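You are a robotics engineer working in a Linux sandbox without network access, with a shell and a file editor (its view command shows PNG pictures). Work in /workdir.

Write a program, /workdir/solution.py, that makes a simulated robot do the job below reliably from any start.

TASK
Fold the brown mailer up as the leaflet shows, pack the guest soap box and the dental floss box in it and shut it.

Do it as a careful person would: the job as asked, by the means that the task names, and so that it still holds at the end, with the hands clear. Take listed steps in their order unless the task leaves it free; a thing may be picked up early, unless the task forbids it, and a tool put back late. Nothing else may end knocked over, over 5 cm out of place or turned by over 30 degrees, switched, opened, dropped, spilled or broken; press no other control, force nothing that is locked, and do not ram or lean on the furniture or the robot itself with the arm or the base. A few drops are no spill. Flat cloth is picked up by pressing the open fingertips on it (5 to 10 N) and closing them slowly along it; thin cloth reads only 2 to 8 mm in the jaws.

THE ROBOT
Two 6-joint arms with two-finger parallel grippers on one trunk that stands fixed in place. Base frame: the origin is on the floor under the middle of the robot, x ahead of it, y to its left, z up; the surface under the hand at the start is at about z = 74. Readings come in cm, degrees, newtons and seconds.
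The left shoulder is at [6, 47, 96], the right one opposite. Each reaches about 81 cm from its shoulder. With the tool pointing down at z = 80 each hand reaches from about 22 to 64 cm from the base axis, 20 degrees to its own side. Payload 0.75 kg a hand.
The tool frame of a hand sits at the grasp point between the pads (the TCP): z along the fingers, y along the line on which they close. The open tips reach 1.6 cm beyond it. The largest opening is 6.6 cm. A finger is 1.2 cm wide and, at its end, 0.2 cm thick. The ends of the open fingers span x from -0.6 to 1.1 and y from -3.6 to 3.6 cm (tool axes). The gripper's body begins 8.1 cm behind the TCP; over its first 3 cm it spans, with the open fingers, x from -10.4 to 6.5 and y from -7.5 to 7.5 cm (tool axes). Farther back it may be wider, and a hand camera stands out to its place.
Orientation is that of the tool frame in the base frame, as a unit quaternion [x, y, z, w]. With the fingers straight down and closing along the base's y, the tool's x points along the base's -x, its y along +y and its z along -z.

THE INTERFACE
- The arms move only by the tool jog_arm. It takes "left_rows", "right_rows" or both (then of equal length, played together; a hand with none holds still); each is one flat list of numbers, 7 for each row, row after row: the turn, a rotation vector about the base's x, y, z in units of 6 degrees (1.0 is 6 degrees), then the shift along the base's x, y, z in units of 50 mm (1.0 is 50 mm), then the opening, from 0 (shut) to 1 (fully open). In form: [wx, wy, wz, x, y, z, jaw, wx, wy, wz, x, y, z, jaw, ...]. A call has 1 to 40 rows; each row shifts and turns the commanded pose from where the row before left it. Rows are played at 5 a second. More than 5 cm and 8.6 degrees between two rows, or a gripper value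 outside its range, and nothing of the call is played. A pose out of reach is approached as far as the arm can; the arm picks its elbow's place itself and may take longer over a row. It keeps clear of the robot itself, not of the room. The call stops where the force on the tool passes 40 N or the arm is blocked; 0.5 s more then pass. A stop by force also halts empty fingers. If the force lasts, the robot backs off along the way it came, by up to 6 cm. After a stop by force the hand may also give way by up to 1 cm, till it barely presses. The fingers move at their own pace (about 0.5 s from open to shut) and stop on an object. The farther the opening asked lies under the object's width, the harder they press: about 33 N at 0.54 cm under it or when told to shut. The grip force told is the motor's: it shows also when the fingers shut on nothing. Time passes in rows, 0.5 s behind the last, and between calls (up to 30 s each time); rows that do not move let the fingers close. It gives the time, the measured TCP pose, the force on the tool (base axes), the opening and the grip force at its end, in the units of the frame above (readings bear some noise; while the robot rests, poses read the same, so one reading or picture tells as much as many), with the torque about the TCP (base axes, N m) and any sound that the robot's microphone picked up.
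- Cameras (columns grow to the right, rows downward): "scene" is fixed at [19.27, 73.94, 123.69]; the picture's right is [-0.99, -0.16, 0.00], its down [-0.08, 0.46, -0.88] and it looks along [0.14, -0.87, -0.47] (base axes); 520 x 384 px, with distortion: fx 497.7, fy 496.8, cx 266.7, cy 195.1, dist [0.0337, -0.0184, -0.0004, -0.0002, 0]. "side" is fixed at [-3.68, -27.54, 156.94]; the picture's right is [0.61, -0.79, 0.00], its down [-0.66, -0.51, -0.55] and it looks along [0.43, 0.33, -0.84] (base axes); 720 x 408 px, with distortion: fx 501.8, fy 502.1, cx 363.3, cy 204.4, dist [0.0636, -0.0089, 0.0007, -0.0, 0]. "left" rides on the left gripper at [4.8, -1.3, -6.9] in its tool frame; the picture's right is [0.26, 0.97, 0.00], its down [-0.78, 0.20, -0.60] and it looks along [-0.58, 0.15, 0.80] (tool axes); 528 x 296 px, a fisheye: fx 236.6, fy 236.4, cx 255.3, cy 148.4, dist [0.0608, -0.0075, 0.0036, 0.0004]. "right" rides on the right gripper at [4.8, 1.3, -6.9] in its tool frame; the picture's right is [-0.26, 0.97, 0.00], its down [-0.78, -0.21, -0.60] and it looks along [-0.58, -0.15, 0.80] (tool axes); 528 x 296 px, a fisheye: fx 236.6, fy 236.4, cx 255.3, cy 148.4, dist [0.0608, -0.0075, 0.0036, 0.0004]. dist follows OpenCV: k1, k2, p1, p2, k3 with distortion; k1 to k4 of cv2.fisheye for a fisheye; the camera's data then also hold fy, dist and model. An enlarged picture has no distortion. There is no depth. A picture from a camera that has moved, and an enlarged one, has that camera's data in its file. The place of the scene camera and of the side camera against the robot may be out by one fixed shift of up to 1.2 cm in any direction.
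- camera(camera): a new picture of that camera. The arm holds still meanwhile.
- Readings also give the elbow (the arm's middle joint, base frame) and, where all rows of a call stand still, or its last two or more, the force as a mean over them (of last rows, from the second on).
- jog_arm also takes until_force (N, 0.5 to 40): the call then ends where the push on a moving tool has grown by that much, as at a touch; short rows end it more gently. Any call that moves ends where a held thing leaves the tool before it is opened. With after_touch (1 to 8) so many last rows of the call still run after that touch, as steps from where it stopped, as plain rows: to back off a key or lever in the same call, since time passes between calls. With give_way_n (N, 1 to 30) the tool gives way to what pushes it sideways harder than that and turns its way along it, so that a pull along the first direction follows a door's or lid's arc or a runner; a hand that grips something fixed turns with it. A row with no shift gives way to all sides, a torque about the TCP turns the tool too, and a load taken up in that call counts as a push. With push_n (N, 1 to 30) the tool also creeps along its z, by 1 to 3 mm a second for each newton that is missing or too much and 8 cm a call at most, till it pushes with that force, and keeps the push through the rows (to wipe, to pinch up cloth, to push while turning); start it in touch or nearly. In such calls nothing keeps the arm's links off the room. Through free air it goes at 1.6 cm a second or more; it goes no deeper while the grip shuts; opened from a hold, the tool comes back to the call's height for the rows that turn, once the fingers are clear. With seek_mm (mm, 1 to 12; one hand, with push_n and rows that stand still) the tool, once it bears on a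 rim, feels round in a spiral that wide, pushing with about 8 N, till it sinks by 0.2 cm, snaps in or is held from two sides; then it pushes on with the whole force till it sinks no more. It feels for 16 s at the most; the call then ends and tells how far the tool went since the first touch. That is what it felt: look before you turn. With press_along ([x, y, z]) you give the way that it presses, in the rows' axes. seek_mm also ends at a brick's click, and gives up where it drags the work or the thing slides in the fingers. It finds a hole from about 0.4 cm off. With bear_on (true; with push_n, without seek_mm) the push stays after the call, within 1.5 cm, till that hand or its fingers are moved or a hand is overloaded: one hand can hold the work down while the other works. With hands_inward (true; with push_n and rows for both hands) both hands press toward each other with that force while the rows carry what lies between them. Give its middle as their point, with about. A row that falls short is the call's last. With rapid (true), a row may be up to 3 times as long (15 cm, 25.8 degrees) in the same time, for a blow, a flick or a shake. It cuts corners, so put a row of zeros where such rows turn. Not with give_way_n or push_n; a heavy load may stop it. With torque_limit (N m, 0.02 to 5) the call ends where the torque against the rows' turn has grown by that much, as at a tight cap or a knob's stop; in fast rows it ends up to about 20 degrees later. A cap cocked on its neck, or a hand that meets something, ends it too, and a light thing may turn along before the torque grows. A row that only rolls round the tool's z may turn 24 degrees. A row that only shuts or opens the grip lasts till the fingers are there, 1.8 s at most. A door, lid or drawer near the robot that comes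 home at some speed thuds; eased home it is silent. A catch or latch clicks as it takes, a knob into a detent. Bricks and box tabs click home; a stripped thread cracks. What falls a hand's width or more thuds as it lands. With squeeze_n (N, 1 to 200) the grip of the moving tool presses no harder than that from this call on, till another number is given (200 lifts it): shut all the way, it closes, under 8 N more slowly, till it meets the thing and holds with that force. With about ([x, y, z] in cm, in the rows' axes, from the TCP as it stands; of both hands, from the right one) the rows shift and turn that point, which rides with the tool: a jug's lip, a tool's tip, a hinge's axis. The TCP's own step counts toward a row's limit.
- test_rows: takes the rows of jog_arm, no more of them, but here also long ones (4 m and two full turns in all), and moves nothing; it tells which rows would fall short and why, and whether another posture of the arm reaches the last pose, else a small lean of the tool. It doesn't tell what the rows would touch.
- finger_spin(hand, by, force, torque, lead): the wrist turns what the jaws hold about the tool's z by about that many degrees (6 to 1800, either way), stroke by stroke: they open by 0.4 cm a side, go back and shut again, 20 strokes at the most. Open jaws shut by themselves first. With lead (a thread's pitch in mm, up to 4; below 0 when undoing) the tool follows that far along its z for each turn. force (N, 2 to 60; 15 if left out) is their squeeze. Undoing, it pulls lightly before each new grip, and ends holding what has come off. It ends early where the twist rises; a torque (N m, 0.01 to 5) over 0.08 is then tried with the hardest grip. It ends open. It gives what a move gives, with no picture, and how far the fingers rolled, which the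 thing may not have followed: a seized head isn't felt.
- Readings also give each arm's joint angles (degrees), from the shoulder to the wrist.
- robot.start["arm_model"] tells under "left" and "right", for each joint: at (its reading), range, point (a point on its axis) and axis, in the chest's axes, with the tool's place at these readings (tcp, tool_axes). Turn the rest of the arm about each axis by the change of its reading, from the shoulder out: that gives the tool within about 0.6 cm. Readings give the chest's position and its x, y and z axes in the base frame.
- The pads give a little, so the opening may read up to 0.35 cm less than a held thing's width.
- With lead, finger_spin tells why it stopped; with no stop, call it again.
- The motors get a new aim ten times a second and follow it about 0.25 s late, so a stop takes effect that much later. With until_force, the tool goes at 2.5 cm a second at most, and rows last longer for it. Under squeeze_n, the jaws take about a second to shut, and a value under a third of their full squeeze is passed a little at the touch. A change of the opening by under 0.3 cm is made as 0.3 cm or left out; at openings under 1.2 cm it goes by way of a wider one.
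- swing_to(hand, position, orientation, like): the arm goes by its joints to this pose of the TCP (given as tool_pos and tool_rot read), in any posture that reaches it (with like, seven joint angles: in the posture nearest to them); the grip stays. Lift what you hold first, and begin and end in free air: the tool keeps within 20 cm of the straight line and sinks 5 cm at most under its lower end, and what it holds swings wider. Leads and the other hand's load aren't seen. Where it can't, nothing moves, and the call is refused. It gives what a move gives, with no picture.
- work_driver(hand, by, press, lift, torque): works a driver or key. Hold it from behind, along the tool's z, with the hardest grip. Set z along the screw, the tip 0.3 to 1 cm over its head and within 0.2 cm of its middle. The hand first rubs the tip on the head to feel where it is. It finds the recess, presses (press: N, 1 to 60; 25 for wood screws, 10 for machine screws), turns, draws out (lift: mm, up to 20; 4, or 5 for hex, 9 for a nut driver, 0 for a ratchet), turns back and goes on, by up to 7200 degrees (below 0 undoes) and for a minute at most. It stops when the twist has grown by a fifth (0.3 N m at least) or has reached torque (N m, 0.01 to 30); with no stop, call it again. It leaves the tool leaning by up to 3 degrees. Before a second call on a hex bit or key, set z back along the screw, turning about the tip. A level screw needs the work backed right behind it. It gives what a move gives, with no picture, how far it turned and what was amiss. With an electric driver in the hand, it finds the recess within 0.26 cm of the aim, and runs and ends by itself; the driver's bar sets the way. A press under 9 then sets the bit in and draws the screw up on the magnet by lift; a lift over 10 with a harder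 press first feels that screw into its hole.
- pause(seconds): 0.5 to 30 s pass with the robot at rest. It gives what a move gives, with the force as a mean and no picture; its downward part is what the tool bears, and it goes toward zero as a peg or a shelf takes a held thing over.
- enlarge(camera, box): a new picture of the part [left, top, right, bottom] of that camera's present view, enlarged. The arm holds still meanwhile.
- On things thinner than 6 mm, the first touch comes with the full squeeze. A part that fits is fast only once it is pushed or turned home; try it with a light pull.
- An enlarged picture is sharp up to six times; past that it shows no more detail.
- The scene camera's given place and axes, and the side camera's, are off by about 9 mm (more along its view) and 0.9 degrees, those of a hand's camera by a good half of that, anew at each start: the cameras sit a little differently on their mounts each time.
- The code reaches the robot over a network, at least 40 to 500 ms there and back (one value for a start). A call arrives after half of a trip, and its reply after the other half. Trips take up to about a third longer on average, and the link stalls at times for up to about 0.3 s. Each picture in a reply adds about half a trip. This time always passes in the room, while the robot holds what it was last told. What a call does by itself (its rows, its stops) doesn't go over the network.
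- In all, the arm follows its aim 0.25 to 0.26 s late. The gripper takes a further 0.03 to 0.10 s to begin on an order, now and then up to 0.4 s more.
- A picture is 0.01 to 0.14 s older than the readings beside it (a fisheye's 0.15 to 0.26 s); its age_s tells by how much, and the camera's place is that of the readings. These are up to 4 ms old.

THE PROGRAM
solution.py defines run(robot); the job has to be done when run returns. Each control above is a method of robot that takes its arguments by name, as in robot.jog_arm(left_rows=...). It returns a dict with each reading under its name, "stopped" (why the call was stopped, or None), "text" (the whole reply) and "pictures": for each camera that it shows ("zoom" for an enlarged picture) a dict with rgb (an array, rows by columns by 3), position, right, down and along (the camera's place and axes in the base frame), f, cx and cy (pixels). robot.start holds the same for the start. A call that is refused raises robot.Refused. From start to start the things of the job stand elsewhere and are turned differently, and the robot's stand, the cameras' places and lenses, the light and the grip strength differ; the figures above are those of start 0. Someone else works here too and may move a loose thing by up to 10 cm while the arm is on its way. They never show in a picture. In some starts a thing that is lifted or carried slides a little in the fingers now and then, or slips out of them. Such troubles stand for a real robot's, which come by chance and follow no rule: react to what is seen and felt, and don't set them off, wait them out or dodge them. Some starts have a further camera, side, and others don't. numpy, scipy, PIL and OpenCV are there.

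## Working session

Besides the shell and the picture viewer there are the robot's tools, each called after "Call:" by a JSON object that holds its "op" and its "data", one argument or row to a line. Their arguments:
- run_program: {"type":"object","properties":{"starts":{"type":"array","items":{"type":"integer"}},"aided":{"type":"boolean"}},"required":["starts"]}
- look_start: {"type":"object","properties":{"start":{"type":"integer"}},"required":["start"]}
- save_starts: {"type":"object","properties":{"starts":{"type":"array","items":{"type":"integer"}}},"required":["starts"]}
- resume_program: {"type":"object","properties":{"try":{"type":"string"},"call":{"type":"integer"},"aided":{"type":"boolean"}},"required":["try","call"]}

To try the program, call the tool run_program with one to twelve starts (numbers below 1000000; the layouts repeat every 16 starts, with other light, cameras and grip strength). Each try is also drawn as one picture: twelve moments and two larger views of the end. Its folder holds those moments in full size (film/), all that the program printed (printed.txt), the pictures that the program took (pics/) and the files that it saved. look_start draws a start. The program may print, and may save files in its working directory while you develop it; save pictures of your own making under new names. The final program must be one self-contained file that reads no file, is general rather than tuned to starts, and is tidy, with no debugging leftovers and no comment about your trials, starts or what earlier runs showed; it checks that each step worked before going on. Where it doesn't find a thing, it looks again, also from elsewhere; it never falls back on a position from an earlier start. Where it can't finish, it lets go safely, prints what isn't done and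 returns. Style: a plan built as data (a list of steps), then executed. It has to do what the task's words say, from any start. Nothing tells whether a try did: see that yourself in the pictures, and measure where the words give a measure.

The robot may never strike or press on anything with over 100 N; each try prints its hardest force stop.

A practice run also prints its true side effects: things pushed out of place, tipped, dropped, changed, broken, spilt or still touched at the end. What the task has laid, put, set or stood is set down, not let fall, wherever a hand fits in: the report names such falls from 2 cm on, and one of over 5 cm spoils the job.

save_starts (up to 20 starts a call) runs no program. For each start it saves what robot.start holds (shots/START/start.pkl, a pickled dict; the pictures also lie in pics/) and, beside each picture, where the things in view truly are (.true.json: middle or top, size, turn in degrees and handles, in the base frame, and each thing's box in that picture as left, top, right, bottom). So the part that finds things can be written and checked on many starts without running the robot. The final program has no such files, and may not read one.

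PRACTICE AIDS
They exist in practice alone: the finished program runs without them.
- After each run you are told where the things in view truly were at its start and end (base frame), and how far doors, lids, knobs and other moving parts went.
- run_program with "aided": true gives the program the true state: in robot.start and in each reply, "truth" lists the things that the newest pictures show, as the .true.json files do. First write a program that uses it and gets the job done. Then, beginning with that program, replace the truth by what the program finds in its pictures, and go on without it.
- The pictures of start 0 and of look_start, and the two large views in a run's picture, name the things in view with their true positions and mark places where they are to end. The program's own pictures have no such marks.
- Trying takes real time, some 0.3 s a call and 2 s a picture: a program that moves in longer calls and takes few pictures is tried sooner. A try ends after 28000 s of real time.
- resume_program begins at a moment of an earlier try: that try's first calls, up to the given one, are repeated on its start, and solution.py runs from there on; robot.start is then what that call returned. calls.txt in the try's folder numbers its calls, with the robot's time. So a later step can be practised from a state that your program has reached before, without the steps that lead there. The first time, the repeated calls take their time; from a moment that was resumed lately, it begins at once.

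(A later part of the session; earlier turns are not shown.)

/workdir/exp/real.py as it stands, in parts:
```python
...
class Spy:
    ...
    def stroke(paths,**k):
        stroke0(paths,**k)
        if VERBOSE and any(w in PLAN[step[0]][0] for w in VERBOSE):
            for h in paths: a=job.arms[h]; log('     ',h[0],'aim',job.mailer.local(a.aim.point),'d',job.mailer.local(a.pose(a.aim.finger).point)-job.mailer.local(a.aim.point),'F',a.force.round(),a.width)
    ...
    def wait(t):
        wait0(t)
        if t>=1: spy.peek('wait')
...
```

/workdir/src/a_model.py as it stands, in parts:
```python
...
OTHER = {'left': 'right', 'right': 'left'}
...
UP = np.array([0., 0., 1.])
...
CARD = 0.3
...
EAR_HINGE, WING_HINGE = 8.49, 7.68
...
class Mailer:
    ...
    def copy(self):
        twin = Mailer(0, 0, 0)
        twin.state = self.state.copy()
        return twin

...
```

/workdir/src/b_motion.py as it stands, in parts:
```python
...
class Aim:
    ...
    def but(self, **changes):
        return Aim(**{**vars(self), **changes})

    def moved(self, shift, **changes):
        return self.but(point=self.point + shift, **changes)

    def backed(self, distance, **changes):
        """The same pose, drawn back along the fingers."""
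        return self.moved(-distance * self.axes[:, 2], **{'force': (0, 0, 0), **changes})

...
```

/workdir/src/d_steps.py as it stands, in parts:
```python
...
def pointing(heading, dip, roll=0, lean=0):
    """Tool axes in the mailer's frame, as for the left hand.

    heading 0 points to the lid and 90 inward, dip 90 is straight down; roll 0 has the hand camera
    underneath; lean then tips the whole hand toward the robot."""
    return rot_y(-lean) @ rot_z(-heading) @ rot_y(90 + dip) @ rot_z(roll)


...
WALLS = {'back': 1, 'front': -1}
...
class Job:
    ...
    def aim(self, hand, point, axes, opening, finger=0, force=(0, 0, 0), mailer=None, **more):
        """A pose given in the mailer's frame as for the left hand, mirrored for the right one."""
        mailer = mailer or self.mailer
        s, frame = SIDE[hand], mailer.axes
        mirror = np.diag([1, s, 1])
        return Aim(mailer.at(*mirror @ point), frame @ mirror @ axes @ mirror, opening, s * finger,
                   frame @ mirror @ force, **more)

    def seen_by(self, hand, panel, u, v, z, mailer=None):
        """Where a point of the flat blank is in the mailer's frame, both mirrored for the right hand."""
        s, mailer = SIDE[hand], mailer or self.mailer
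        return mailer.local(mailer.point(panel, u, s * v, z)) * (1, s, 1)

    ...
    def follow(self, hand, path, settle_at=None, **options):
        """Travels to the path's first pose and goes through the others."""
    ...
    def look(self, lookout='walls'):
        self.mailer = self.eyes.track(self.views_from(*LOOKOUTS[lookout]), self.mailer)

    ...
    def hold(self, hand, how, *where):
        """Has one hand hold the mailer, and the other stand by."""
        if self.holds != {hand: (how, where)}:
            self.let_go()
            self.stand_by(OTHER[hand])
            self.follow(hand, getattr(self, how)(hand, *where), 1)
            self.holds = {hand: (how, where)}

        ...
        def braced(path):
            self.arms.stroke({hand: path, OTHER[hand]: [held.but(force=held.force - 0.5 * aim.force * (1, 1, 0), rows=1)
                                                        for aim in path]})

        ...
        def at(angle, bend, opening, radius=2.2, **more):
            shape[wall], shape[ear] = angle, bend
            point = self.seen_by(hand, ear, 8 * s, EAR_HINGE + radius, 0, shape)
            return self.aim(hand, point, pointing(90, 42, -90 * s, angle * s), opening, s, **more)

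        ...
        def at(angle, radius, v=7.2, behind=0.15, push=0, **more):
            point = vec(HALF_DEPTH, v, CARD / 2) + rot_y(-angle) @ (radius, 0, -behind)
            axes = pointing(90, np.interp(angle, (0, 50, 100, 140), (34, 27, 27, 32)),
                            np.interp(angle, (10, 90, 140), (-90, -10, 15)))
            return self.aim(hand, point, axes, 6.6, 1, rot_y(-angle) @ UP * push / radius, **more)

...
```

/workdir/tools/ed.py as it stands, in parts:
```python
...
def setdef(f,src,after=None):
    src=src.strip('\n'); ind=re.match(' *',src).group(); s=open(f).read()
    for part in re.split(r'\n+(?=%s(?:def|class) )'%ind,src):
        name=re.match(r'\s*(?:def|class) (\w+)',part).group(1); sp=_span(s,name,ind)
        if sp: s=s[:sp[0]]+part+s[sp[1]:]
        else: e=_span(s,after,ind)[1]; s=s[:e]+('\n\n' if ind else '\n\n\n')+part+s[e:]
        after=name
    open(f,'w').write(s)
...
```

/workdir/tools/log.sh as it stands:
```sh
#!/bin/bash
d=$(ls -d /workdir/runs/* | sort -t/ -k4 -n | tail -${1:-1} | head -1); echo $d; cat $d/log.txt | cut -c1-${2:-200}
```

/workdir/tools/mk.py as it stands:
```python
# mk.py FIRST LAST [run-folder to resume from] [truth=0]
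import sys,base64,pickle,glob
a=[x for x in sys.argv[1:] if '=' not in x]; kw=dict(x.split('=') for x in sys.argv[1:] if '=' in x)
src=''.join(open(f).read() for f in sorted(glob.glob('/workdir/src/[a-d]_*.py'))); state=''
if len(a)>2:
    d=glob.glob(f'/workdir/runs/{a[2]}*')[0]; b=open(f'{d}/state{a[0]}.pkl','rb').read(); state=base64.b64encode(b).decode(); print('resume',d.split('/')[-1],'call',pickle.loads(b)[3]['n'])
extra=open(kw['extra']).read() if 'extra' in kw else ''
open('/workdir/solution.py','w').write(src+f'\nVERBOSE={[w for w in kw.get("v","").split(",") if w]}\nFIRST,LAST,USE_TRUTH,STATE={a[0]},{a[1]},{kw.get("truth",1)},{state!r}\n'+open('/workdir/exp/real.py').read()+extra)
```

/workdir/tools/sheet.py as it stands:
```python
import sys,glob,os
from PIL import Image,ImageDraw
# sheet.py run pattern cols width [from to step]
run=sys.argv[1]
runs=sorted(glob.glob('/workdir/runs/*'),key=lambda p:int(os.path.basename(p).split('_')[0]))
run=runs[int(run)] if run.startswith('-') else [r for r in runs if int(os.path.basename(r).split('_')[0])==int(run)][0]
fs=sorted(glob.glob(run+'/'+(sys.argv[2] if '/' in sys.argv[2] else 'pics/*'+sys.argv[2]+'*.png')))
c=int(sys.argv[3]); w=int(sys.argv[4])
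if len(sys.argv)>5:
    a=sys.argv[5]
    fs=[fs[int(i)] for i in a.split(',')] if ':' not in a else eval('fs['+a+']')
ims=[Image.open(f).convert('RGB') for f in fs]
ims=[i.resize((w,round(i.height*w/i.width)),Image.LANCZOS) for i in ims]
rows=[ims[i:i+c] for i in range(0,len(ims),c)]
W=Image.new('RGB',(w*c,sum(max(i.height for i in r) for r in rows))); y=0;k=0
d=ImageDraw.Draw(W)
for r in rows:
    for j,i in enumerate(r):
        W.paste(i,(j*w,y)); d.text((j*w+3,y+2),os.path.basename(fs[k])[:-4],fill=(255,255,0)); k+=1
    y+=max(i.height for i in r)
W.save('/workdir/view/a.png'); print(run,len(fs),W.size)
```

```bash
cd /workdir && tools/e <<'EOF'
sub(D,'''        flat = self.aim(hand, (6.3 * s, 12, CARD + 0.2), pointing(90, 55, -90 * s), 0)
        self.arms.stroke({hand: [at(45, 42, 0), at(28, 42, 0), at(28, 20, 5, rows=3), at(28, 20, 5).backed(5),
                                 flat.backed(6), flat.moved(2.6 * UP), flat.but(force=-3 * UP, pace=0.6),
                                 flat.but(force=-3 * UP, rows=5), flat.moved(2 * UP, pace=0.7), flat.backed(5)]})
        self.mailer[wall], self.mailer[ear] = 24, 8
''','''        self.arms.stroke({hand: [at(45, 42, 0), at(28, 42, 0), at(28, 20, 5, rows=3), at(28, 20, 5).backed(5)]})
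        self.mailer[wall], self.mailer[ear] = 24, 19
''')
sub(D,"braced([before.but(force=-7 * UP, rows=3), touch.but(force=5 * ahead - 7 * UP, rows=3),\n                touch.but(force=push * ahead - 6 * UP, rows=5)])","braced([before.but(force=-6 * UP, rows=3), touch.but(force=5 * ahead - 5 * UP, rows=3),\n                touch.but(force=push * ahead - 4.5 * UP, rows=5)])")
EOF
export OMP_NUM_THREADS=1; python3 sim/dev.py 3 14
```

```text
3 ('twist_ear', 'left', 'back') t=65 M 33.7 -1.6 0 | back=26 lbe=22
     max  back=58 lbe=44 |     bottom/Rf 29N@35; back/Rf 5N@35; Lf/world 29N@53; L back ear/Lf 30N@54
4 ('drag', 40.5, 0, 0) t=77 M 40.4 0.0 -0 | back=25 lbe=21
     max   |     bottom/Rf 16N@65; L outer/Lf 9N@74; R outer/Rf 11N@74
5 ('flick_side', 'right') t=100 M 40.4 -0.0 -0 | back=25 lbe=21 ro=10
     max  ro=29 |     bottom/Lf 33N@82; Rf/world 24N@91; R inner/Rf 13N@91
6 ('flick_side', 'left') t=130 M 40.2 0.5 -1 | back=25 lbe=20 li=16 ro=9 rt=-3 ri=-3
     max  li=39 |     bottom/Lf 21N@100; bottom/Rf 25N@110; Lf/world 30N@121; L inner/Lf 15N@122
7 ('flick_ear', 'left', 'front') t=155 M 40.1 0.5 -1 | back=25 lbe=20 lfe=17 li=15 ro=9 rt=-3 ri=-3
     max  lfe=38 |     bottom/Rf 22N@130; front/Rf 24N@139; Lf/world 25N@146; L front ear/Lf 16N@147
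8 ('twist_ear', 'left', 'front') t=187 M 39.9 0.5 -1 | front=29 back=25 lbe=21 lfe=22 li=12 ro=8 rt=-3 ri=-3
     max  front=57 lfe=46 |     front/Rf 7N@155; bottom/Rf 21N@155; L front ear/Lf 38N@175; L inner/L_hand 6N@179
9 ('raise_back', 'left') t=225 M 39.7 0.5 -0 | front=28 back=66 lid=-4 lbe=8 lfe=21 lw=4 li=13 rbe=-5 ro=6 rt=-3 ri=-3
     max  back=128 lid=11 lbe=21 lw=17 |     bottom/Rf 32N@187; L wing/Lf 5N@207; back/Lf 19N@209; Lf/lid 14N@209; lid/R_hand 2N@221; L back ear/Lf 1N@223
10 ('raise_front', 'left') t=267 M 39.8 0.1 -0 | front=82 back=65 lid=-4 lbe=7 lw=3 li=13 rbe=-4 rfe=-6 ro=5 rt=-3 ri=-3
     max  front=137 lfe=21 |     bottom/Rf 36N@225; front/Lf 18N@250
11 ('fold_ear', 'right', 'front') t=302 M 39.7 -0.3 -1 | front=80 back=65 lid=-4 lbe=7 lw=3 li=13 rbe=-5 rfe=83 ro=6 rt=-3 ri=-3
     max  rfe=140 |     bottom/Rf 27N@267; bottom/Lf 24N@282; R front ear/Rf 4N@289; front/Rf 8N@293
12 ('fold_ear', 'right', 'back') t=323 M 39.7 -0.3 -1 | front=81 back=57 lid=-4 lbe=7 lw=3 li=13 rbe=83 rfe=82 ro=7 rt=-3 ri=-3
     max  back=74 rbe=140 |     bottom/Lf 20N@302; R back ear/Rf 7N@310; R wing/Rf 1N@313; back/Rf 6N@313
13 ('fold_ear', 'left', 'front') t=355 M 39.7 -0.1 -1 | front=80 back=57 lid=-5 lbe=7 lfe=83 lw=3 li=13 rbe=82 rfe=82 ro=8 rt=-3 ri=-3
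     max  front=88 lfe=140 |     bottom/Lf 19N@323; bottom/Rf 32N@334; L front ear/Lf 5N@342; front/Lf 5N@346
14 ('fold_ear', 'left', 'back') t=376 M 39.7 -0.1 -1 | front=81 back=46 lid=-5 lbe=82 lfe=82 lw=4 li=13 rbe=82 rfe=82 ro=8 rt=-3 ri=-3
     max  back=62 lbe=139 |     bottom/Rf 20N@355; L back ear/Lf 4N@363; L wing/Lf 0N@366; back/Lf 4N@366
```

```bash
cd /workdir && tools/e <<'EOF'
setdef(D,'''
    def fold_ear(self, hand, wall):
        self.hold(OTHER[hand], 'pin', (0.3, 2.5), (90, 70, 60, 12), 0, 20)
        self.look()
        s = WALLS[wall]
        ear, shape = f'{hand} {wall} ear', self.mailer.copy()
        rest, start = self.mailer[wall], min(self.mailer[ear], 60)

        def at(angle, opening=0.0, upright=rest, behind=0.15, **more):
            shape[ear], shape[wall] = angle, upright
            point = self.seen_by(hand, ear, s * 8.4, EAR_HINGE + 3.2, CARD / 2 - behind, shape)
            return self.aim(hand, point, pointing(90, 27, 0, s * (upright - 90)), opening, -s, **{'pace': 0.8, **more})

        path = [at(start, behind=2).backed(4), at(start, behind=2, pace=1.5)]
        path += [at(angle) for angle in np.linspace(start + 10, 80, 4)]
        squeeze = [at(80, 5.2, rows=3), at(100, 5.2), at(112, 4.1, 86, rows=2), at(126, 3.3, 93, rows=2)]
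        self.follow(hand, path + squeeze + [at(141, 2.2, 93, rows=4)])
        self.arms.wait(6)
        self.arms.stroke({hand: squeeze[::-1] + [at(65, 5.2).backed(4, pace=2)]})
        self.mailer[ear] = 78
''')
sub(D,"self.mailer['back'] = 80","self.mailer['back'] = 72")
EOF
export OMP_NUM_THREADS=1; python3 sim/dev.py 11 14 | grep -v max; cat > exp/x7.py <<'EOF'

PLAN=[None]*8+PLAN[7:16]
EOF
python3 tools/mk.py 8 16 026 extra=exp/x7.py v=roll,raise
```

```text
11 ('fold_ear', 'right', 'front') t=304 M 39.7 -0.1 0 | front=80 back=65 lid=-4 lbe=7 lw=3 li=13 rbe=-5 rfe=83 ro=6 rt=-3 ri=-3
12 ('fold_ear', 'right', 'back') t=325 M 39.9 -0.0 1 | front=81 back=56 lid=-5 lbe=7 lw=3 li=13 rbe=78 rfe=82 ro=7 rt=-3 ri=-3
13 ('fold_ear', 'left', 'front') t=358 M 40.1 -0.1 -1 | front=80 back=57 lid=-5 lbe=7 lfe=81 lw=3 li=12 rbe=77 rfe=82 ro=8 rt=-3 ri=-3
14 ('fold_ear', 'left', 'back') t=380 M 40.1 -0.2 -2 | front=81 back=40 lid=-5 lbe=73 lfe=80 lw=4 li=13 rbe=77 rfe=82 ro=8 rt=-3 ri=-3
resume 026_start1 call 135
```

Call:
{"op": "resume_program", "data": {
  "try": "026_start1",
  "call": 135,
  "aided": true
}}

```text
start 1: the program ran to its end; ended at 231 s after 29 calls; force stops 1, the hardest at 45 N; side effects: order box is still touched; picture: runs/034_start1/film.png
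truly, at the start (base frame, cm): brown mailer middle [32.8, 1.0, 74.1], turned -114.0 degrees; guest soap box middle [45.9, 35.8, 74.9], turned 141.0 degrees; brown mailer inside top [33.2, 0.8, 74.3], turned -114.0 degrees; dental floss box middle [29.4, -27.3, 74.8], turned 27.0 degrees; brown mailer left front ear middle [30.0, 14.0, 74.1], turned to -0.0 degrees (shut 90.0, open 0.0); brown mailer left outer wall middle [37.7, 11.7, 74.1], turned to -0.0 degrees (shut 90.0, open 0.0); brown mailer right wall top middle [26.6, -12.7, 74.1], turned to -0.0 degrees (shut 90.0, open 0.0); brown mailer left wall top middle [39.0, 14.6, 74.1], turned to -0.0 degrees (shut 90.0, open 0.0); brown mailer right inner wall middle [25.3, -15.5, 74.1], turned to -0.0 degrees (shut 90.0, open 0.0); brown mailer right outer wall middle [27.9, -9.7, 74.1], turned to -0.0 degrees (shut 90.0, open 0.0); brown mailer left inner wall middle [40.3, 17.5, 74.1], turned to -0.0 degrees (shut 90.0, open 0.0); brown mailer right front ear middle [21.1, -5.5, 74.1], turned to -0.0 degrees (shut 90.0, open 0.0); brown mailer right back ear middle [35.5, -12.1, 74.1], turned to 0.0 degrees (shut 90.0, open 0.0); brown mailer front wall middle [25.5, 4.3, 74.1], turned to 0.0 degrees (shut 90.0, open 0.0); brown mailer left back ear middle [44.4, 7.5, 74.1], turned to 0.0 degrees (shut 90.0, open 0.0); brown mailer right lid wing middle [43.3, -14.6, 74.1], turned to 0.0 degrees (shut 90.0, open 0.0)
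truly, at the end (base frame, cm): brown mailer middle [39.8, 0.1, 74.1], turned -91.0 degrees; guest soap box middle [45.9, 35.8, 74.9], turned 141.0 degrees; brown mailer inside top [40.2, 0.1, 74.3], turned -91.0 degrees; dental floss box middle [29.4, -27.3, 74.8], turned 27.0 degrees; brown mailer left front ear middle [32.0, 10.8, 74.9], turned to 18.8 degrees (shut 90.0, open 0.0); brown mailer back wall middle [47.6, -0.1, 75.3], turned to 22.8 degrees (shut 90.0, open 0.0); brown mailer right outer wall middle [39.5, -11.7, 74.2], turned to 0.0 degrees (shut 90.0, open 0.0); brown mailer left outer wall middle [40.0, 11.8, 74.2], turned to 0.0 degrees (shut 90.0, open 0.0); brown mailer left wall top middle [40.0, 15.1, 74.2], turned to 0.6 degrees (shut 90.0, open 0.0); brown mailer right back ear middle [47.0, -10.7, 75.8], turned to 17.6 degrees (shut 90.0, open 0.0); brown mailer left inner wall middle [40.1, 18.1, 74.7], turned to 11.2 degrees (shut 90.0, open 0.0); brown mailer front wall middle [31.7, 0.2, 74.2], turned to 0.0 degrees (shut 90.0, open 0.0); brown mailer right wall top middle [39.5, -14.9, 74.2], turned to 0.7 degrees (shut 90.0, open 0.0); brown mailer right front ear middle [31.7, -10.5, 74.2], turned to 0.0 degrees (shut 90.0, open 0.0); brown mailer lid middle [54.9, -0.2, 78.3], turned to -0.2 degrees (shut 90.0, open 0.0); brown mailer right inner wall middle [39.4, -18.0, 74.8], turned to 12.9 degrees (shut 90.0, open 0.0)
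truly, parts that move: brown mailer left front ear turns from 90 (shut) to 0 (open) degrees: -0 at the start, -0 to 18.8 on the way, 18.8 at the end; brown mailer left outer wall turns from 90 (shut) to 0 (open) degrees: -0 at the start, -0 to -0 on the way, 0 at the end; brown mailer right wall top turns from 90 (shut) to 0 (open) degrees: -0 at the start, -0 to 0.7 on the way, 0.7 at the end; brown mailer left wall top turns from 90 (shut) to 0 (open) degrees: -0 at the start, -0 to 0.6 on the way, 0.6 at the end; brown mailer right inner wall turns from 90 (shut) to 0 (open) degrees: -0 at the start, -0 to 12.9 on the way, 12.9 at the end; brown mailer right outer wall turns from 90 (shut) to 0 (open) degrees: -0 at the start, -0 to -0 on the way, 0 at the end; brown mailer left inner wall turns from 90 (shut) to 0 (open) degrees: -0 at the start, -0 to 11.2 on the way, 11.2 at the end; brown mailer right front ear turns from 90 (shut) to 0 (open) degrees: -0 at the start, -0 to -0 on the way, 0 at the end
```

```bash
cd /workdir && tools/log.sh; python3 tools/sheet.py -1 zoom 5 270 2>&1 | tail -1
```

```text
/workdir/runs/034_start1
8 ('flick_ear', 'left', 'front') t=189 call 136
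   look c145 M 39.7 0.0 -1.0 | back=23 lbe=19 li=11 rbe=18 ri=13 
      err M -0.2 0.1 -0.6 | 
9 ('twist_ear', 'left', 'front') t=213 call 151
   look c161 M 39.7 0.0 -1.0 | lfe=19 
      err M -0.2 0.1 -0.5 | 
   STOP call 164 stopped in row 7 (left hand): the force on the tool passed its limit at 45 N (the readings are from after the stop); the commanded pose is now the measured one
  File "solution.py", line 425, in play
    raise Bumped(reply['stopped'])
<run_path>.Bumped: stopped in row 7 (left hand): the force on the tool passed its limit at 45 N (the readings are from after the stop); the commanded pose is now the measured one

ValueError: cannot write empty image
```

```bash
cd /workdir && cat src/a_model.py src/b_motion.py
```

```text
"""Folds a roll-end mailer, packs two small boxes in it and shuts it.

Lengths are in cm. The mailer's frame has its origin on the table under the middle of
the bottom panel, u (first axis) toward the lid, v (second axis) to the left, z up.
"""
from functools import partial

import cv2
import numpy as np
from scipy.optimize import least_squares
from scipy.spatial.transform import Rotation

SIDE = {'left': 1, 'right': -1}
OTHER = {'left': 'right', 'right': 'left'}
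TABLE = 74.0
UP = np.array([0., 0., 1.])


class Failed(Exception):
    """A step could not be done."""


# ---------------------------------------------------------------- geometry

def vec(*values):
    return np.array(values, float)


def unit(v):
    return np.asarray(v, float) / np.linalg.norm(v)


def sin(degrees):
    return np.sin(np.radians(degrees))


def cos(degrees):
    return np.cos(np.radians(degrees))


def wrap(degrees, period=360):
    return (degrees + period / 2) % period - period / 2


def turn(axis, degrees):
    """Rotation matrix about a unit axis."""
    x, y, z = axis
    k = np.array([[0, -z, y], [z, 0, -x], [-y, x, 0]], float)
    return np.eye(3) + sin(degrees) * k + (1 - cos(degrees)) * k @ k


def rot_y(degrees):
    c, s = cos(degrees), sin(degrees)
    return np.array([[c, 0, s], [0, 1, 0], [-s, 0, c]])


def rot_z(degrees):
    c, s = cos(degrees), sin(degrees)
    return np.array([[c, -s, 0], [s, c, 0], [0, 0, 1]])


def to_rotvec(matrix):
    return Rotation.from_matrix(matrix).as_rotvec(degrees=True)


def from_rotvec(degrees):
    return Rotation.from_rotvec(degrees, degrees=True).as_matrix()


# ---------------------------------------------------------------- the arm and its hand

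UPPER_ARM, ELBOW_BEND, FOREARM, WRIST_TO_TCP = 30.585, 11.23, 30.0, 19.97
LONGEST_REACH = 59.6
JOINT_LOW = vec(-172, -102, 4, -172, -103, -172)
JOINT_HIGH = vec(172, 68, 176, 172, 124, 172)
FULL_OPEN = 6.6
TIP = vec(0.33, 0, 1.6)


def shoulder(hand):
    return vec(6, 47 * SIDE[hand], 96)


def forward(hand, q):
    """TCP position and axes, and each joint's axis and place, at joint angles q."""
    s, base = -SIDE[hand], shoulder(hand)
    waist = rot_z(s * q[0])
    elbow = base + waist @ rot_y(q[1] + ELBOW_BEND)[:, 2] * UPPER_ARM
    fore = waist @ rot_y(q[1] + q[2])
    wrist = elbow + fore[:, 2] * FOREARM
    rolled = fore @ rot_z(s * q[3])
    tool = rolled @ rot_y(q[4]) @ rot_z(s * q[5])
    axes = np.array([s * UP, waist[:, 1], waist[:, 1], s * fore[:, 2], rolled[:, 1], s * tool[:, 2]])
    return wrist + tool[:, 2] * WRIST_TO_TCP, tool, axes, np.array([base, base, elbow, wrist, wrist, wrist])


def inverse(hand, position, tool):
    """The two sets of joint angles for a TCP pose, and by how much it is out of reach."""
    s = -SIDE[hand]
    d = position - tool[:, 2] * WRIST_TO_TCP - shoulder(hand)
    distance = np.linalg.norm(d)
    reach = min(distance, LONGEST_REACH)
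    heading = np.degrees(np.arctan2(d[1], d[0]))
    lean = np.degrees(np.arccos(d[2] / distance))
    upper = lean - np.degrees(np.arccos((UPPER_ARM ** 2 + reach ** 2 - FOREARM ** 2) / (2 * UPPER_ARM * reach)))
    fore = lean + np.degrees(np.arccos((FOREARM ** 2 + reach ** 2 - UPPER_ARM ** 2) / (2 * FOREARM * reach)))
    w = (rot_z(heading) @ rot_y(fore)).T @ tool
    arm = [s * heading, upper - ELBOW_BEND, fore - upper + ELBOW_BEND]
    sets = [np.r_[arm, np.degrees([s * np.arctan2(g * w[1, 2], g * w[0, 2]), g * np.arccos(np.clip(w[2, 2], -1, 1)),
                                   s * np.arctan2(g * w[2, 1], -g * w[2, 0])])] for g in (1, -1)]
    return sets, distance - reach


def corners(xs, ys, zs):
    return np.array([(x, y, z) for x in xs for y in ys for z in zs], float)


def hand_parts(hand, opening):
    """Convex parts of a hand in its tool frame: two fingers, then the body."""
    w = opening / 2
    finger = np.vstack([corners((-0.2, 0.85), (w, w + 0.17), (1.6,)), corners((-0.9, 1.3), (w,), (-1.0,)),
                        corners((-2.9, 2.7), (w + 0.5, w + 2.9), (-4.8,)),
                        corners((-2.1, 2.1), (w + 0.5, w + 2.9), (-8.0,))])
    lens = -1.4 * SIDE[hand]
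    return [finger, finger * (1, -1, 1),
            corners((-2.3, 1.8), (-7.5, 7.5), (-10.4, -8.05)),
            corners((1.8, 6.6), (lens - 1.2, lens + 1.2), (-9.6, -7.1)),
            corners((-12, -3.8), (-2.2, 2.2), (-13.5, -9.8)),
            corners((-4, 3.1), (-2.4, 2.4), (-17, -8.1))]


# ---------------------------------------------------------------- the mailer

CARD = 0.3
HALF_DEPTH, HALF_WIDTH = 5.15, 8.82
EAR_HINGE, WING_HINGE = 8.49, 7.68
WALL, LID, TUCK = 5.8, 9.93, 5.16


def blank_panels():
    """Each panel's parent, hinge and outline as it lies in the flat blank."""
    def mirrored(half):
        return half + [(u, -v) for u, v in half[::-1]]

    table = [('bottom', None, (0, 0), (1, 0), mirrored([(-5.15, 8.82), (5.15, 8.82)])),
             ('front', 'bottom', (-5.15, 0), (-1, 0), mirrored([(-10.9, 8.49), (-5.15, 8.49)])),
             ('back', 'bottom', (5.15, 0), (1, 0), mirrored([(5.15, 8.49), (10.95, 8.49)])),
             ('lid', 'back', (10.95, 0), (1, 0), mirrored([(10.95, 7.68), (20.88, 7.68)])),
             ('tuck', 'lid', (20.88, 0), (1, 0),
              mirrored([(20.88, 7.24), (23.8, 7.24), (24.93, 6.94), (25.75, 6.1), (26.04, 5.0)]))]
    ear = [(5.47, 8.49), (5.47, 12.8), (5.88, 13.2), (9.17, 13.2), (10.62, 10.8), (10.78, 8.49)]
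    wing = [(11.28, 7.68), (11.38, 8.55), (11.72, 9.35), (12.3, 10.18), (13.15, 11.0), (14.2, 11.8),
            (15.45, 12.58), (18.55, 12.58), (20.27, 7.68)]
    outer = [(-5.15, 8.82), (-5.29, 9.4), (-5.29, 14.63), (5.29, 14.63), (5.29, 9.4), (5.15, 8.82)]
    for side, s in SIDE.items():
        for name, parent, outline in [
                ('back ear', 'back', ear), ('front ear', 'front', [(-u, v) for u, v in ear]),
                ('wing', 'lid', wing), ('outer', 'bottom', outer),
                ('top', side + ' outer', [(-4.9, 14.63), (-4.9, 15.31), (4.9, 15.31), (4.9, 14.63)]),
                ('inner', side + ' top', [(-4.9, 15.31), (-4.57, 20.85), (4.57, 20.85), (4.9, 15.31)])]:
            table.append((f'{side} {name}', parent, (0, s * outline[0][1]), (0, s), [(u, s * v) for u, v in outline]))
    panels = {}
    for name, parent, pivot, outward, outline in table:
        outline = np.array(outline, float)
        if cv2.contourArea(outline.astype(np.float32), oriented=True) < 0:
            outline = outline[::-1]
        panels[name] = dict(parent=parent, pivot=vec(*pivot, CARD / 2), axis=vec(outward[1], -outward[0], 0),
                            outline=outline)
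    return panels


def spring(length, degrees):
    """The moment (N cm) with which a crease of some length resists a first fold."""
    return 0.0125 * length * (degrees + 8)


PANELS = blank_panels()
CREASES = list(PANELS)[1:]


class Mailer:
    """Where the mailer lies and how far each crease is folded: x, y, heading, then the creases."""

    def __init__(self, x, y, heading):
        self.state = np.r_[x, y, heading, np.zeros(len(CREASES))]

    def __getitem__(self, crease):
        return self.state[3 + CREASES.index(crease)]

    def __setitem__(self, crease, degrees):
        self.state[3 + CREASES.index(crease)] = degrees

    def copy(self):
        twin = Mailer(0, 0, 0)
        twin.state = self.state.copy()
        return twin

    @property
    def axes(self):
        return rot_z(self.state[2])

    def at(self, u, v, z):
        """A point of the mailer's frame in the base frame."""
        return vec(*self.state[:2], TABLE) + self.axes @ vec(u, v, z)

    def local(self, point):
        return (point - self.at(0, 0, 0)) @ self.axes

    def frames(self):
        """For each panel, the rotation and shift that take its flat points to where they are."""
        frames = {'bottom': (self.axes, self.at(0, 0, 0))}
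        for name, degrees in zip(CREASES, self.state[3:]):
            panel = PANELS[name]
            axes, shift = frames[panel['parent']]
            own = axes @ turn(panel['axis'], degrees)
            frames[name] = (own, shift + (axes - own) @ panel['pivot'])
        return frames

    def point(self, panel, u, v, z=CARD / 2):
        """Where a point of the flat blank is now."""
        axes, shift = self.frames()[panel]
        return axes @ vec(u, v, z) + shift


# ---------------------------------------------------------------- moving the arms

SLACK = vec(0.08, 0.73, 0.46, 0.2, 0.2, 0.2)          # degrees a joint trails its command
GIVE = vec(0.68, 0.21, 0.25, 0.6, 0.3, 1.5)           # degrees a joint gives per N m
ROW_SHIFT, ROW_TURN = 4.95, 8.5


class Bumped(Failed):
    """A move was stopped by force."""


class Aim:
    """A pose for a hand: where a fingertip (finger +1 or -1) or the point between both (0) is to be.

    force is what the hand is to exert there, pace the cm per row on the way, rows the least rows."""

    def __init__(self, point, axes, opening, finger=0, force=(0, 0, 0), pace=1.5, rows=1):
        self.point, self.axes, self.opening, self.finger = vec(*point), axes, opening, finger
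        self.force, self.pace, self.rows = vec(*force), pace, rows

    def tcp(self):
        return self.point - self.axes @ (TIP + (0, self.finger * self.opening / 2, 0))

    def but(self, **changes):
        return Aim(**{**vars(self), **changes})

    def moved(self, shift, **changes):
        return self.but(point=self.point + shift, **changes)

    def backed(self, distance, **changes):
        """The same pose, drawn back along the fingers."""
        return self.moved(-distance * self.axes[:, 2], **{'force': (0, 0, 0), **changes})

    def by_finger(self, finger):
        return self.moved(self.axes[:, 1] * (finger - self.finger) * self.opening / 2, finger=finger)

    def rows_to(self, goal):
        start = self.by_finger(goal.finger)
        angle = np.linalg.norm(to_rotvec(goal.axes @ self.axes.T))
        return int(np.ceil(max(np.linalg.norm(goal.point - start.point) / goal.pace, angle / 6.5, goal.rows) - 1e-6))

    def toward(self, goal, part):
        start = self.by_finger(goal.finger)
        return goal.but(axes=from_rotvec(part * to_rotvec(goal.axes @ self.axes.T)) @ self.axes,
                        **{key: (1 - part) * getattr(start, key) + part * getattr(goal, key)
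                           for key in ('point', 'opening', 'force')})


def hand_balls(hand, opening):
    """Balls (x, y, z, radius) in the tool frame that cover a hand and its wrist."""
    w = opening / 2
    balls = [(5.4, -1.4 * SIDE[hand], -8.3, 1.8), (-9.8, 0, -11.6, 3.3), (-6, 0, -11.6, 3.3),
             (-0.5, 0, -12, 4.3), (-0.5, 0, -16, 4.3), (0, 0, -20, 4.3)]
    for s in (1, -1):
        balls += [(0.3, s * (w + 0.2), 1.0, 0.8), (0.2, s * (w + 0.6), -0.8, 1.6), (0, s * (w + 1.2), -3.2, 2.5),
                  (0, s * (w + 1.7), -6, 3.0), (-0.2, s * 3.0, -9.2, 2.5), (-0.2, s * 6.0, -9.2, 2.5)]
    return np.array(balls)


class Arm:
    """Turns true poses into rows, allowing for the joints' offsets, slack, sag and give."""

    def __init__(self, hand, reply):
        self.hand = hand
        self.offsets = np.zeros(6)
        self.trim = np.zeros(6)
        self.sense = np.zeros(6)
        self.read(reply)
        self.forget_command()

    def read(self, reply):
        hand = self.hand
        self.tcp = np.array(reply[hand + '_tool_pos'])
        self.tool = Rotation.from_quat(reply[hand + '_tool_rot']).as_matrix()
        self.force = np.array(reply[hand + '_wrist_force'])
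        self.width = reply[hand + '_grip_width']
        q = np.delete(reply[hand + '_joint angles'], 2)
        position, tool, axes, places = forward(hand, q)
        slopes = np.vstack([np.radians(np.cross(axes, position - places)).T * 8, axes.T * 0.8, np.eye(6)])
        misfit = np.r_[(self.tcp - position) * 8, to_rotvec(self.tool @ tool.T) * 0.8, np.zeros(6)]
        self.reading = q + np.linalg.lstsq(slopes, misfit, rcond=None)[0]

    @property
    def joints(self):
        return self.reading + self.offsets

    def pose(self, finger=0):
        """Where the hand truly is."""
        position, tool = forward(self.hand, self.joints)[:2]
        return Aim(position + tool @ TIP, tool, self.width).by_finger(finger)

    def forget_command(self):
        """Takes the arm to be commanded to where it stands."""
        self.aim, self.wanted, self.goal = self.pose(), self.joints, self.reading
        self.trim, self.sense = np.zeros(6), np.zeros(6)
        self.command = forward(self.hand, self.reading - self.sag(self.reading))[:2]

    def correct(self, offsets):
        """Takes new joint offsets, without moving."""
        self.wanted = self.wanted + offsets - self.offsets
        self.offsets = offsets
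        position, tool = forward(self.hand, self.wanted)[:2]
        self.aim = Aim(position + tool @ TIP, tool, self.aim.opening)

    def sag(self, q):
        _, tool, _, places = forward(self.hand, q)
        elbow, wrist = places[2:4] - places[0]
        moment = (0.82 * elbow + 1.25 * wrist + 7.2 * tool[:, 2])[:2] @ unit(wrist[:2]) * 0.0981
        return vec(0, 0.195 * moment, 0, 0, 0, 0)

    def solve(self, aim, like):
        """The joint angles for a pose that lie nearest to like, and how far they are from possible."""
        sets, short = inverse(self.hand, aim.tcp(), aim.axes)
        q = min((like + wrap(q - like) for q in sets), key=lambda q: np.abs(q - like).sum())
        return q, short + np.abs(q - np.clip(q, JOINT_LOW, JOINT_HIGH)).max() / 10

    def posture(self, aims):
        """The joint angles at the first pose from which all the others can be reached in one go."""
        best = None
        for first in inverse(self.hand, aims[0].tcp(), aims[0].axes)[0]:
            q, worst = self.solve(aims[0], first)
            for before, after in zip(aims, aims[1:]):
                for part in (0.33, 0.67, 1):
                    q, excess = self.solve(before.toward(after, part), q)
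                    worst = max(worst, excess)
            cost = 1000 * worst + np.abs(first - self.wanted).max() + 120 * (first[4] * self.wanted[4] < 0)
            if best is None or cost < best[0]:
                best = (cost, first, worst)
        return best[1:]

    def row(self, q, opening, force):
        """The row that brings the true joint angles to q, pressing with force."""
        position, tool, axes, places = forward(self.hand, q)
        torque = np.cross(axes, position + tool @ TIP - places) @ force / 100
        goal = q - self.offsets + self.trim
        self.sense = np.clip(self.sense + (goal - self.goal) / 0.08, -1, 1)
        self.wanted, self.goal = q, goal
        position, tool = forward(self.hand, goal + GIVE * torque + SLACK * self.sense - self.sag(q))[:2]
        shift, spin = position - self.command[0], to_rotvec(tool @ self.command[1].T)
        part = 1 / max(1, np.linalg.norm(shift) / ROW_SHIFT, np.linalg.norm(spin) / ROW_TURN)
        self.behind = part < 1
        self.command = (self.command[0] + part * shift, from_rotvec(part * spin) @ self.command[1])
        return [*(part * spin / 6), *(part * shift / 5), np.clip(opening / FULL_OPEN, 0, 1)]

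    def balls(self, q, opening):
        position, tool, _, places = forward(self.hand, q)
        balls = hand_balls(self.hand, opening)
        balls[:, :3] = balls[:, :3] @ tool.T + position
        return np.vstack([balls, [(*(places[3] + part * (places[2] - places[3])), 4) for part in (0.2, 0.4, 0.6)]])


def clearance(balls, others):
    """The least gap between some balls and other balls, the table and the robot's own deck."""
    gaps = np.linalg.norm(balls[:, None, :3] - others[None, :, :3], axis=2) - others[:, 3]
    deck = np.hypot(np.maximum(balls[:, 0] - 17.5, 0), np.maximum(balls[:, 2] - 84.5, 0))
    return (np.minimum.reduce([gaps.min(1), deck, balls[:, 2] - TABLE]) - balls[:, 3]).min()


class Arms:
    """Both arms: straight strokes through poses, and free travel that keeps clear of things."""

    def __init__(self, robot):
        self.robot = robot
        self.arms = {hand: Arm(hand, robot.start) for hand in SIDE}
        self.heard = ''

    def __getitem__(self, hand):
        return self.arms[hand]

    def take(self, reply):
        self.heard += reply['text']
        for arm in self.arms.values():
            arm.read(reply)

    def wait(self, seconds):
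        self.take(self.robot.pause(seconds=seconds))

    def anchor(self, hand):
        """Rows only add to the commanded pose; this sets it outright, where the hand is."""
        arm = self[hand]
        arm.forget_command()
        self.take(self.robot.swing_to(hand=hand, position=arm.command[0].tolist(),
                                      orientation=Rotation.from_matrix(arm.command[1]).as_quat().tolist(),
                                      like=np.insert(arm.reading, 2, 0).tolist()))

    def play(self, tracks, **options):
        """Plays, for each hand, a list of (joint angles, opening, force)."""
        rows = {hand: [] for hand in tracks}
        count = 0
        while count < max(map(len, tracks.values())) or any(self[hand].behind for hand in tracks):
            for hand, track in tracks.items():
                rows[hand] += map(float, self[hand].row(*track[min(count, len(track) - 1)]))
            count += 1
        for first in range(0, count, 40):
            reply = self.robot.jog_arm(**{hand + '_rows': rows[hand][7 * first:7 * first + 280] for hand in rows},
                                       **options)
            self.take(reply)
            if reply['stopped']:
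                for arm in self.arms.values():
                    arm.forget_command()
                raise Bumped(reply['stopped'])
            if 'out of reach' in reply['text']:
                for hand in tracks:
                    self.anchor(hand)
                raise Bumped('a pose was out of reach')

    def stroke(self, paths, **options):
        """Moves hands in straight lines through their poses, keeping in step pose by pose."""
        tracks = {hand: [] for hand in paths}
        for index in range(max(map(len, paths.values()))):
            goals = {hand: path[min(index, len(path) - 1)] for hand, path in paths.items()}
            count = max(self[hand].aim.rows_to(goals[hand]) for hand, path in paths.items() if index < len(path))
            for hand, goal in goals.items():
                arm, track = self[hand], tracks[hand]
                for k in range(count):
                    aim = arm.aim.toward(goal, (k + 1) / count)
                    track.append((arm.solve(aim, track[-1][0] if track else arm.wanted)[0], aim.opening, aim.force))
                arm.aim = goal
        self.play(tracks, **options)

    def settle(self, *hands, within=0.25):
        """Trims hands in free air till they read where they are meant to be."""
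        for _ in range(2):
            off = [hand for hand in hands
                   if np.linalg.norm(self[hand].pose(self[hand].aim.finger).point - self[hand].aim.point) > within]
            if not off:
                break
            for hand in off:
                error = self[hand].wanted - self[hand].joints
                self[hand].trim += 0.7 * np.clip(error, -1, 1) * (np.abs(error) > (0.06, 0.06, 0.1, 0.25, 0.15, 0.4))
            self.stroke({hand: [self[hand].aim.but(rows=1)] for hand in off})

    def route(self, hand, goal, opening, obstacles):
        """A joint path from where the hand is to the joint angles goal, bowed as far as it needs to keep clear."""
        arm = self[hand]
        start = arm.wanted
        ends = [forward(hand, q)[3][3] for q in (start, goal)]
        widest = max(opening, arm.aim.opening)
        need = min(2.0, *(clearance(arm.balls(q, widest), obstacles) - 0.3 for q in (start, goal)))

        def joints_at(part, bow):
            wrist = ends[0] + part * (ends[1] - ends[0]) + bow * min(1, 1.6 * sin(180 * part))
            late = np.clip((part - 0.15) / 0.7, 0, 1) if bow.any() else part
            return np.r_[inverse(hand, wrist + WRIST_TO_TCP * UP, np.eye(3))[0][0][:3],
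                         (start + late * (goal - start))[3:]]

        best = None
        for back, out, up in [(0, 0, 0), (0, 0, 4), (0, 4, 4), (0, 0, 9), (0, 8, 8), (4, 4, 14), (0, 14, 14),
                              (6, 10, 22), (0, 20, 24)]:
            bow = vec(-back, SIDE[hand] * out, up)
            gap = min(clearance(arm.balls(joints_at(part, bow), widest), obstacles) for part in np.linspace(0, 1, 25))
            if best is None or gap > best[0]:
                best = (gap, bow)
            if gap >= need:
                break
        parts = np.linspace(0, 1, 41)
        path = [joints_at(part, best[1]) for part in parts]
        poses = [forward(hand, q)[:2] for q in path]
        effort = np.cumsum([0] + [max(np.linalg.norm(b[0] - a[0]) / 4, np.linalg.norm(to_rotvec(b[1] @ a[1].T)) / 7.8,
                                      np.abs(q - p).max() / 12, 1e-6)
                                  for a, b, p, q in zip(poses, poses[1:], path, path[1:])])
        steps = np.linspace(0, effort[-1], int(effort[-1]) + 2)[1:]
        return [joints_at(part, best[1]) for part in np.interp(steps, effort, parts)]

    def travel(self, paths, obstacles):
        """Takes hands through free air to the first pose of their paths."""
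        goals = {hand: self[hand].posture(path)[0] for hand, path in paths.items()}
        tracks = {}
        for hand, path in paths.items():
            other = self[OTHER[hand]]
            near = np.vstack([obstacles, other.balls(goals.get(other.hand, other.wanted), other.aim.opening)])
            tracks[hand] = [(q, path[0].opening, np.zeros(3))
                            for q in self.route(hand, goals[hand], path[0].opening, near)]
            self[hand].aim = path[0]
            self[hand].trim = np.zeros(6)
        self.play(tracks)
```

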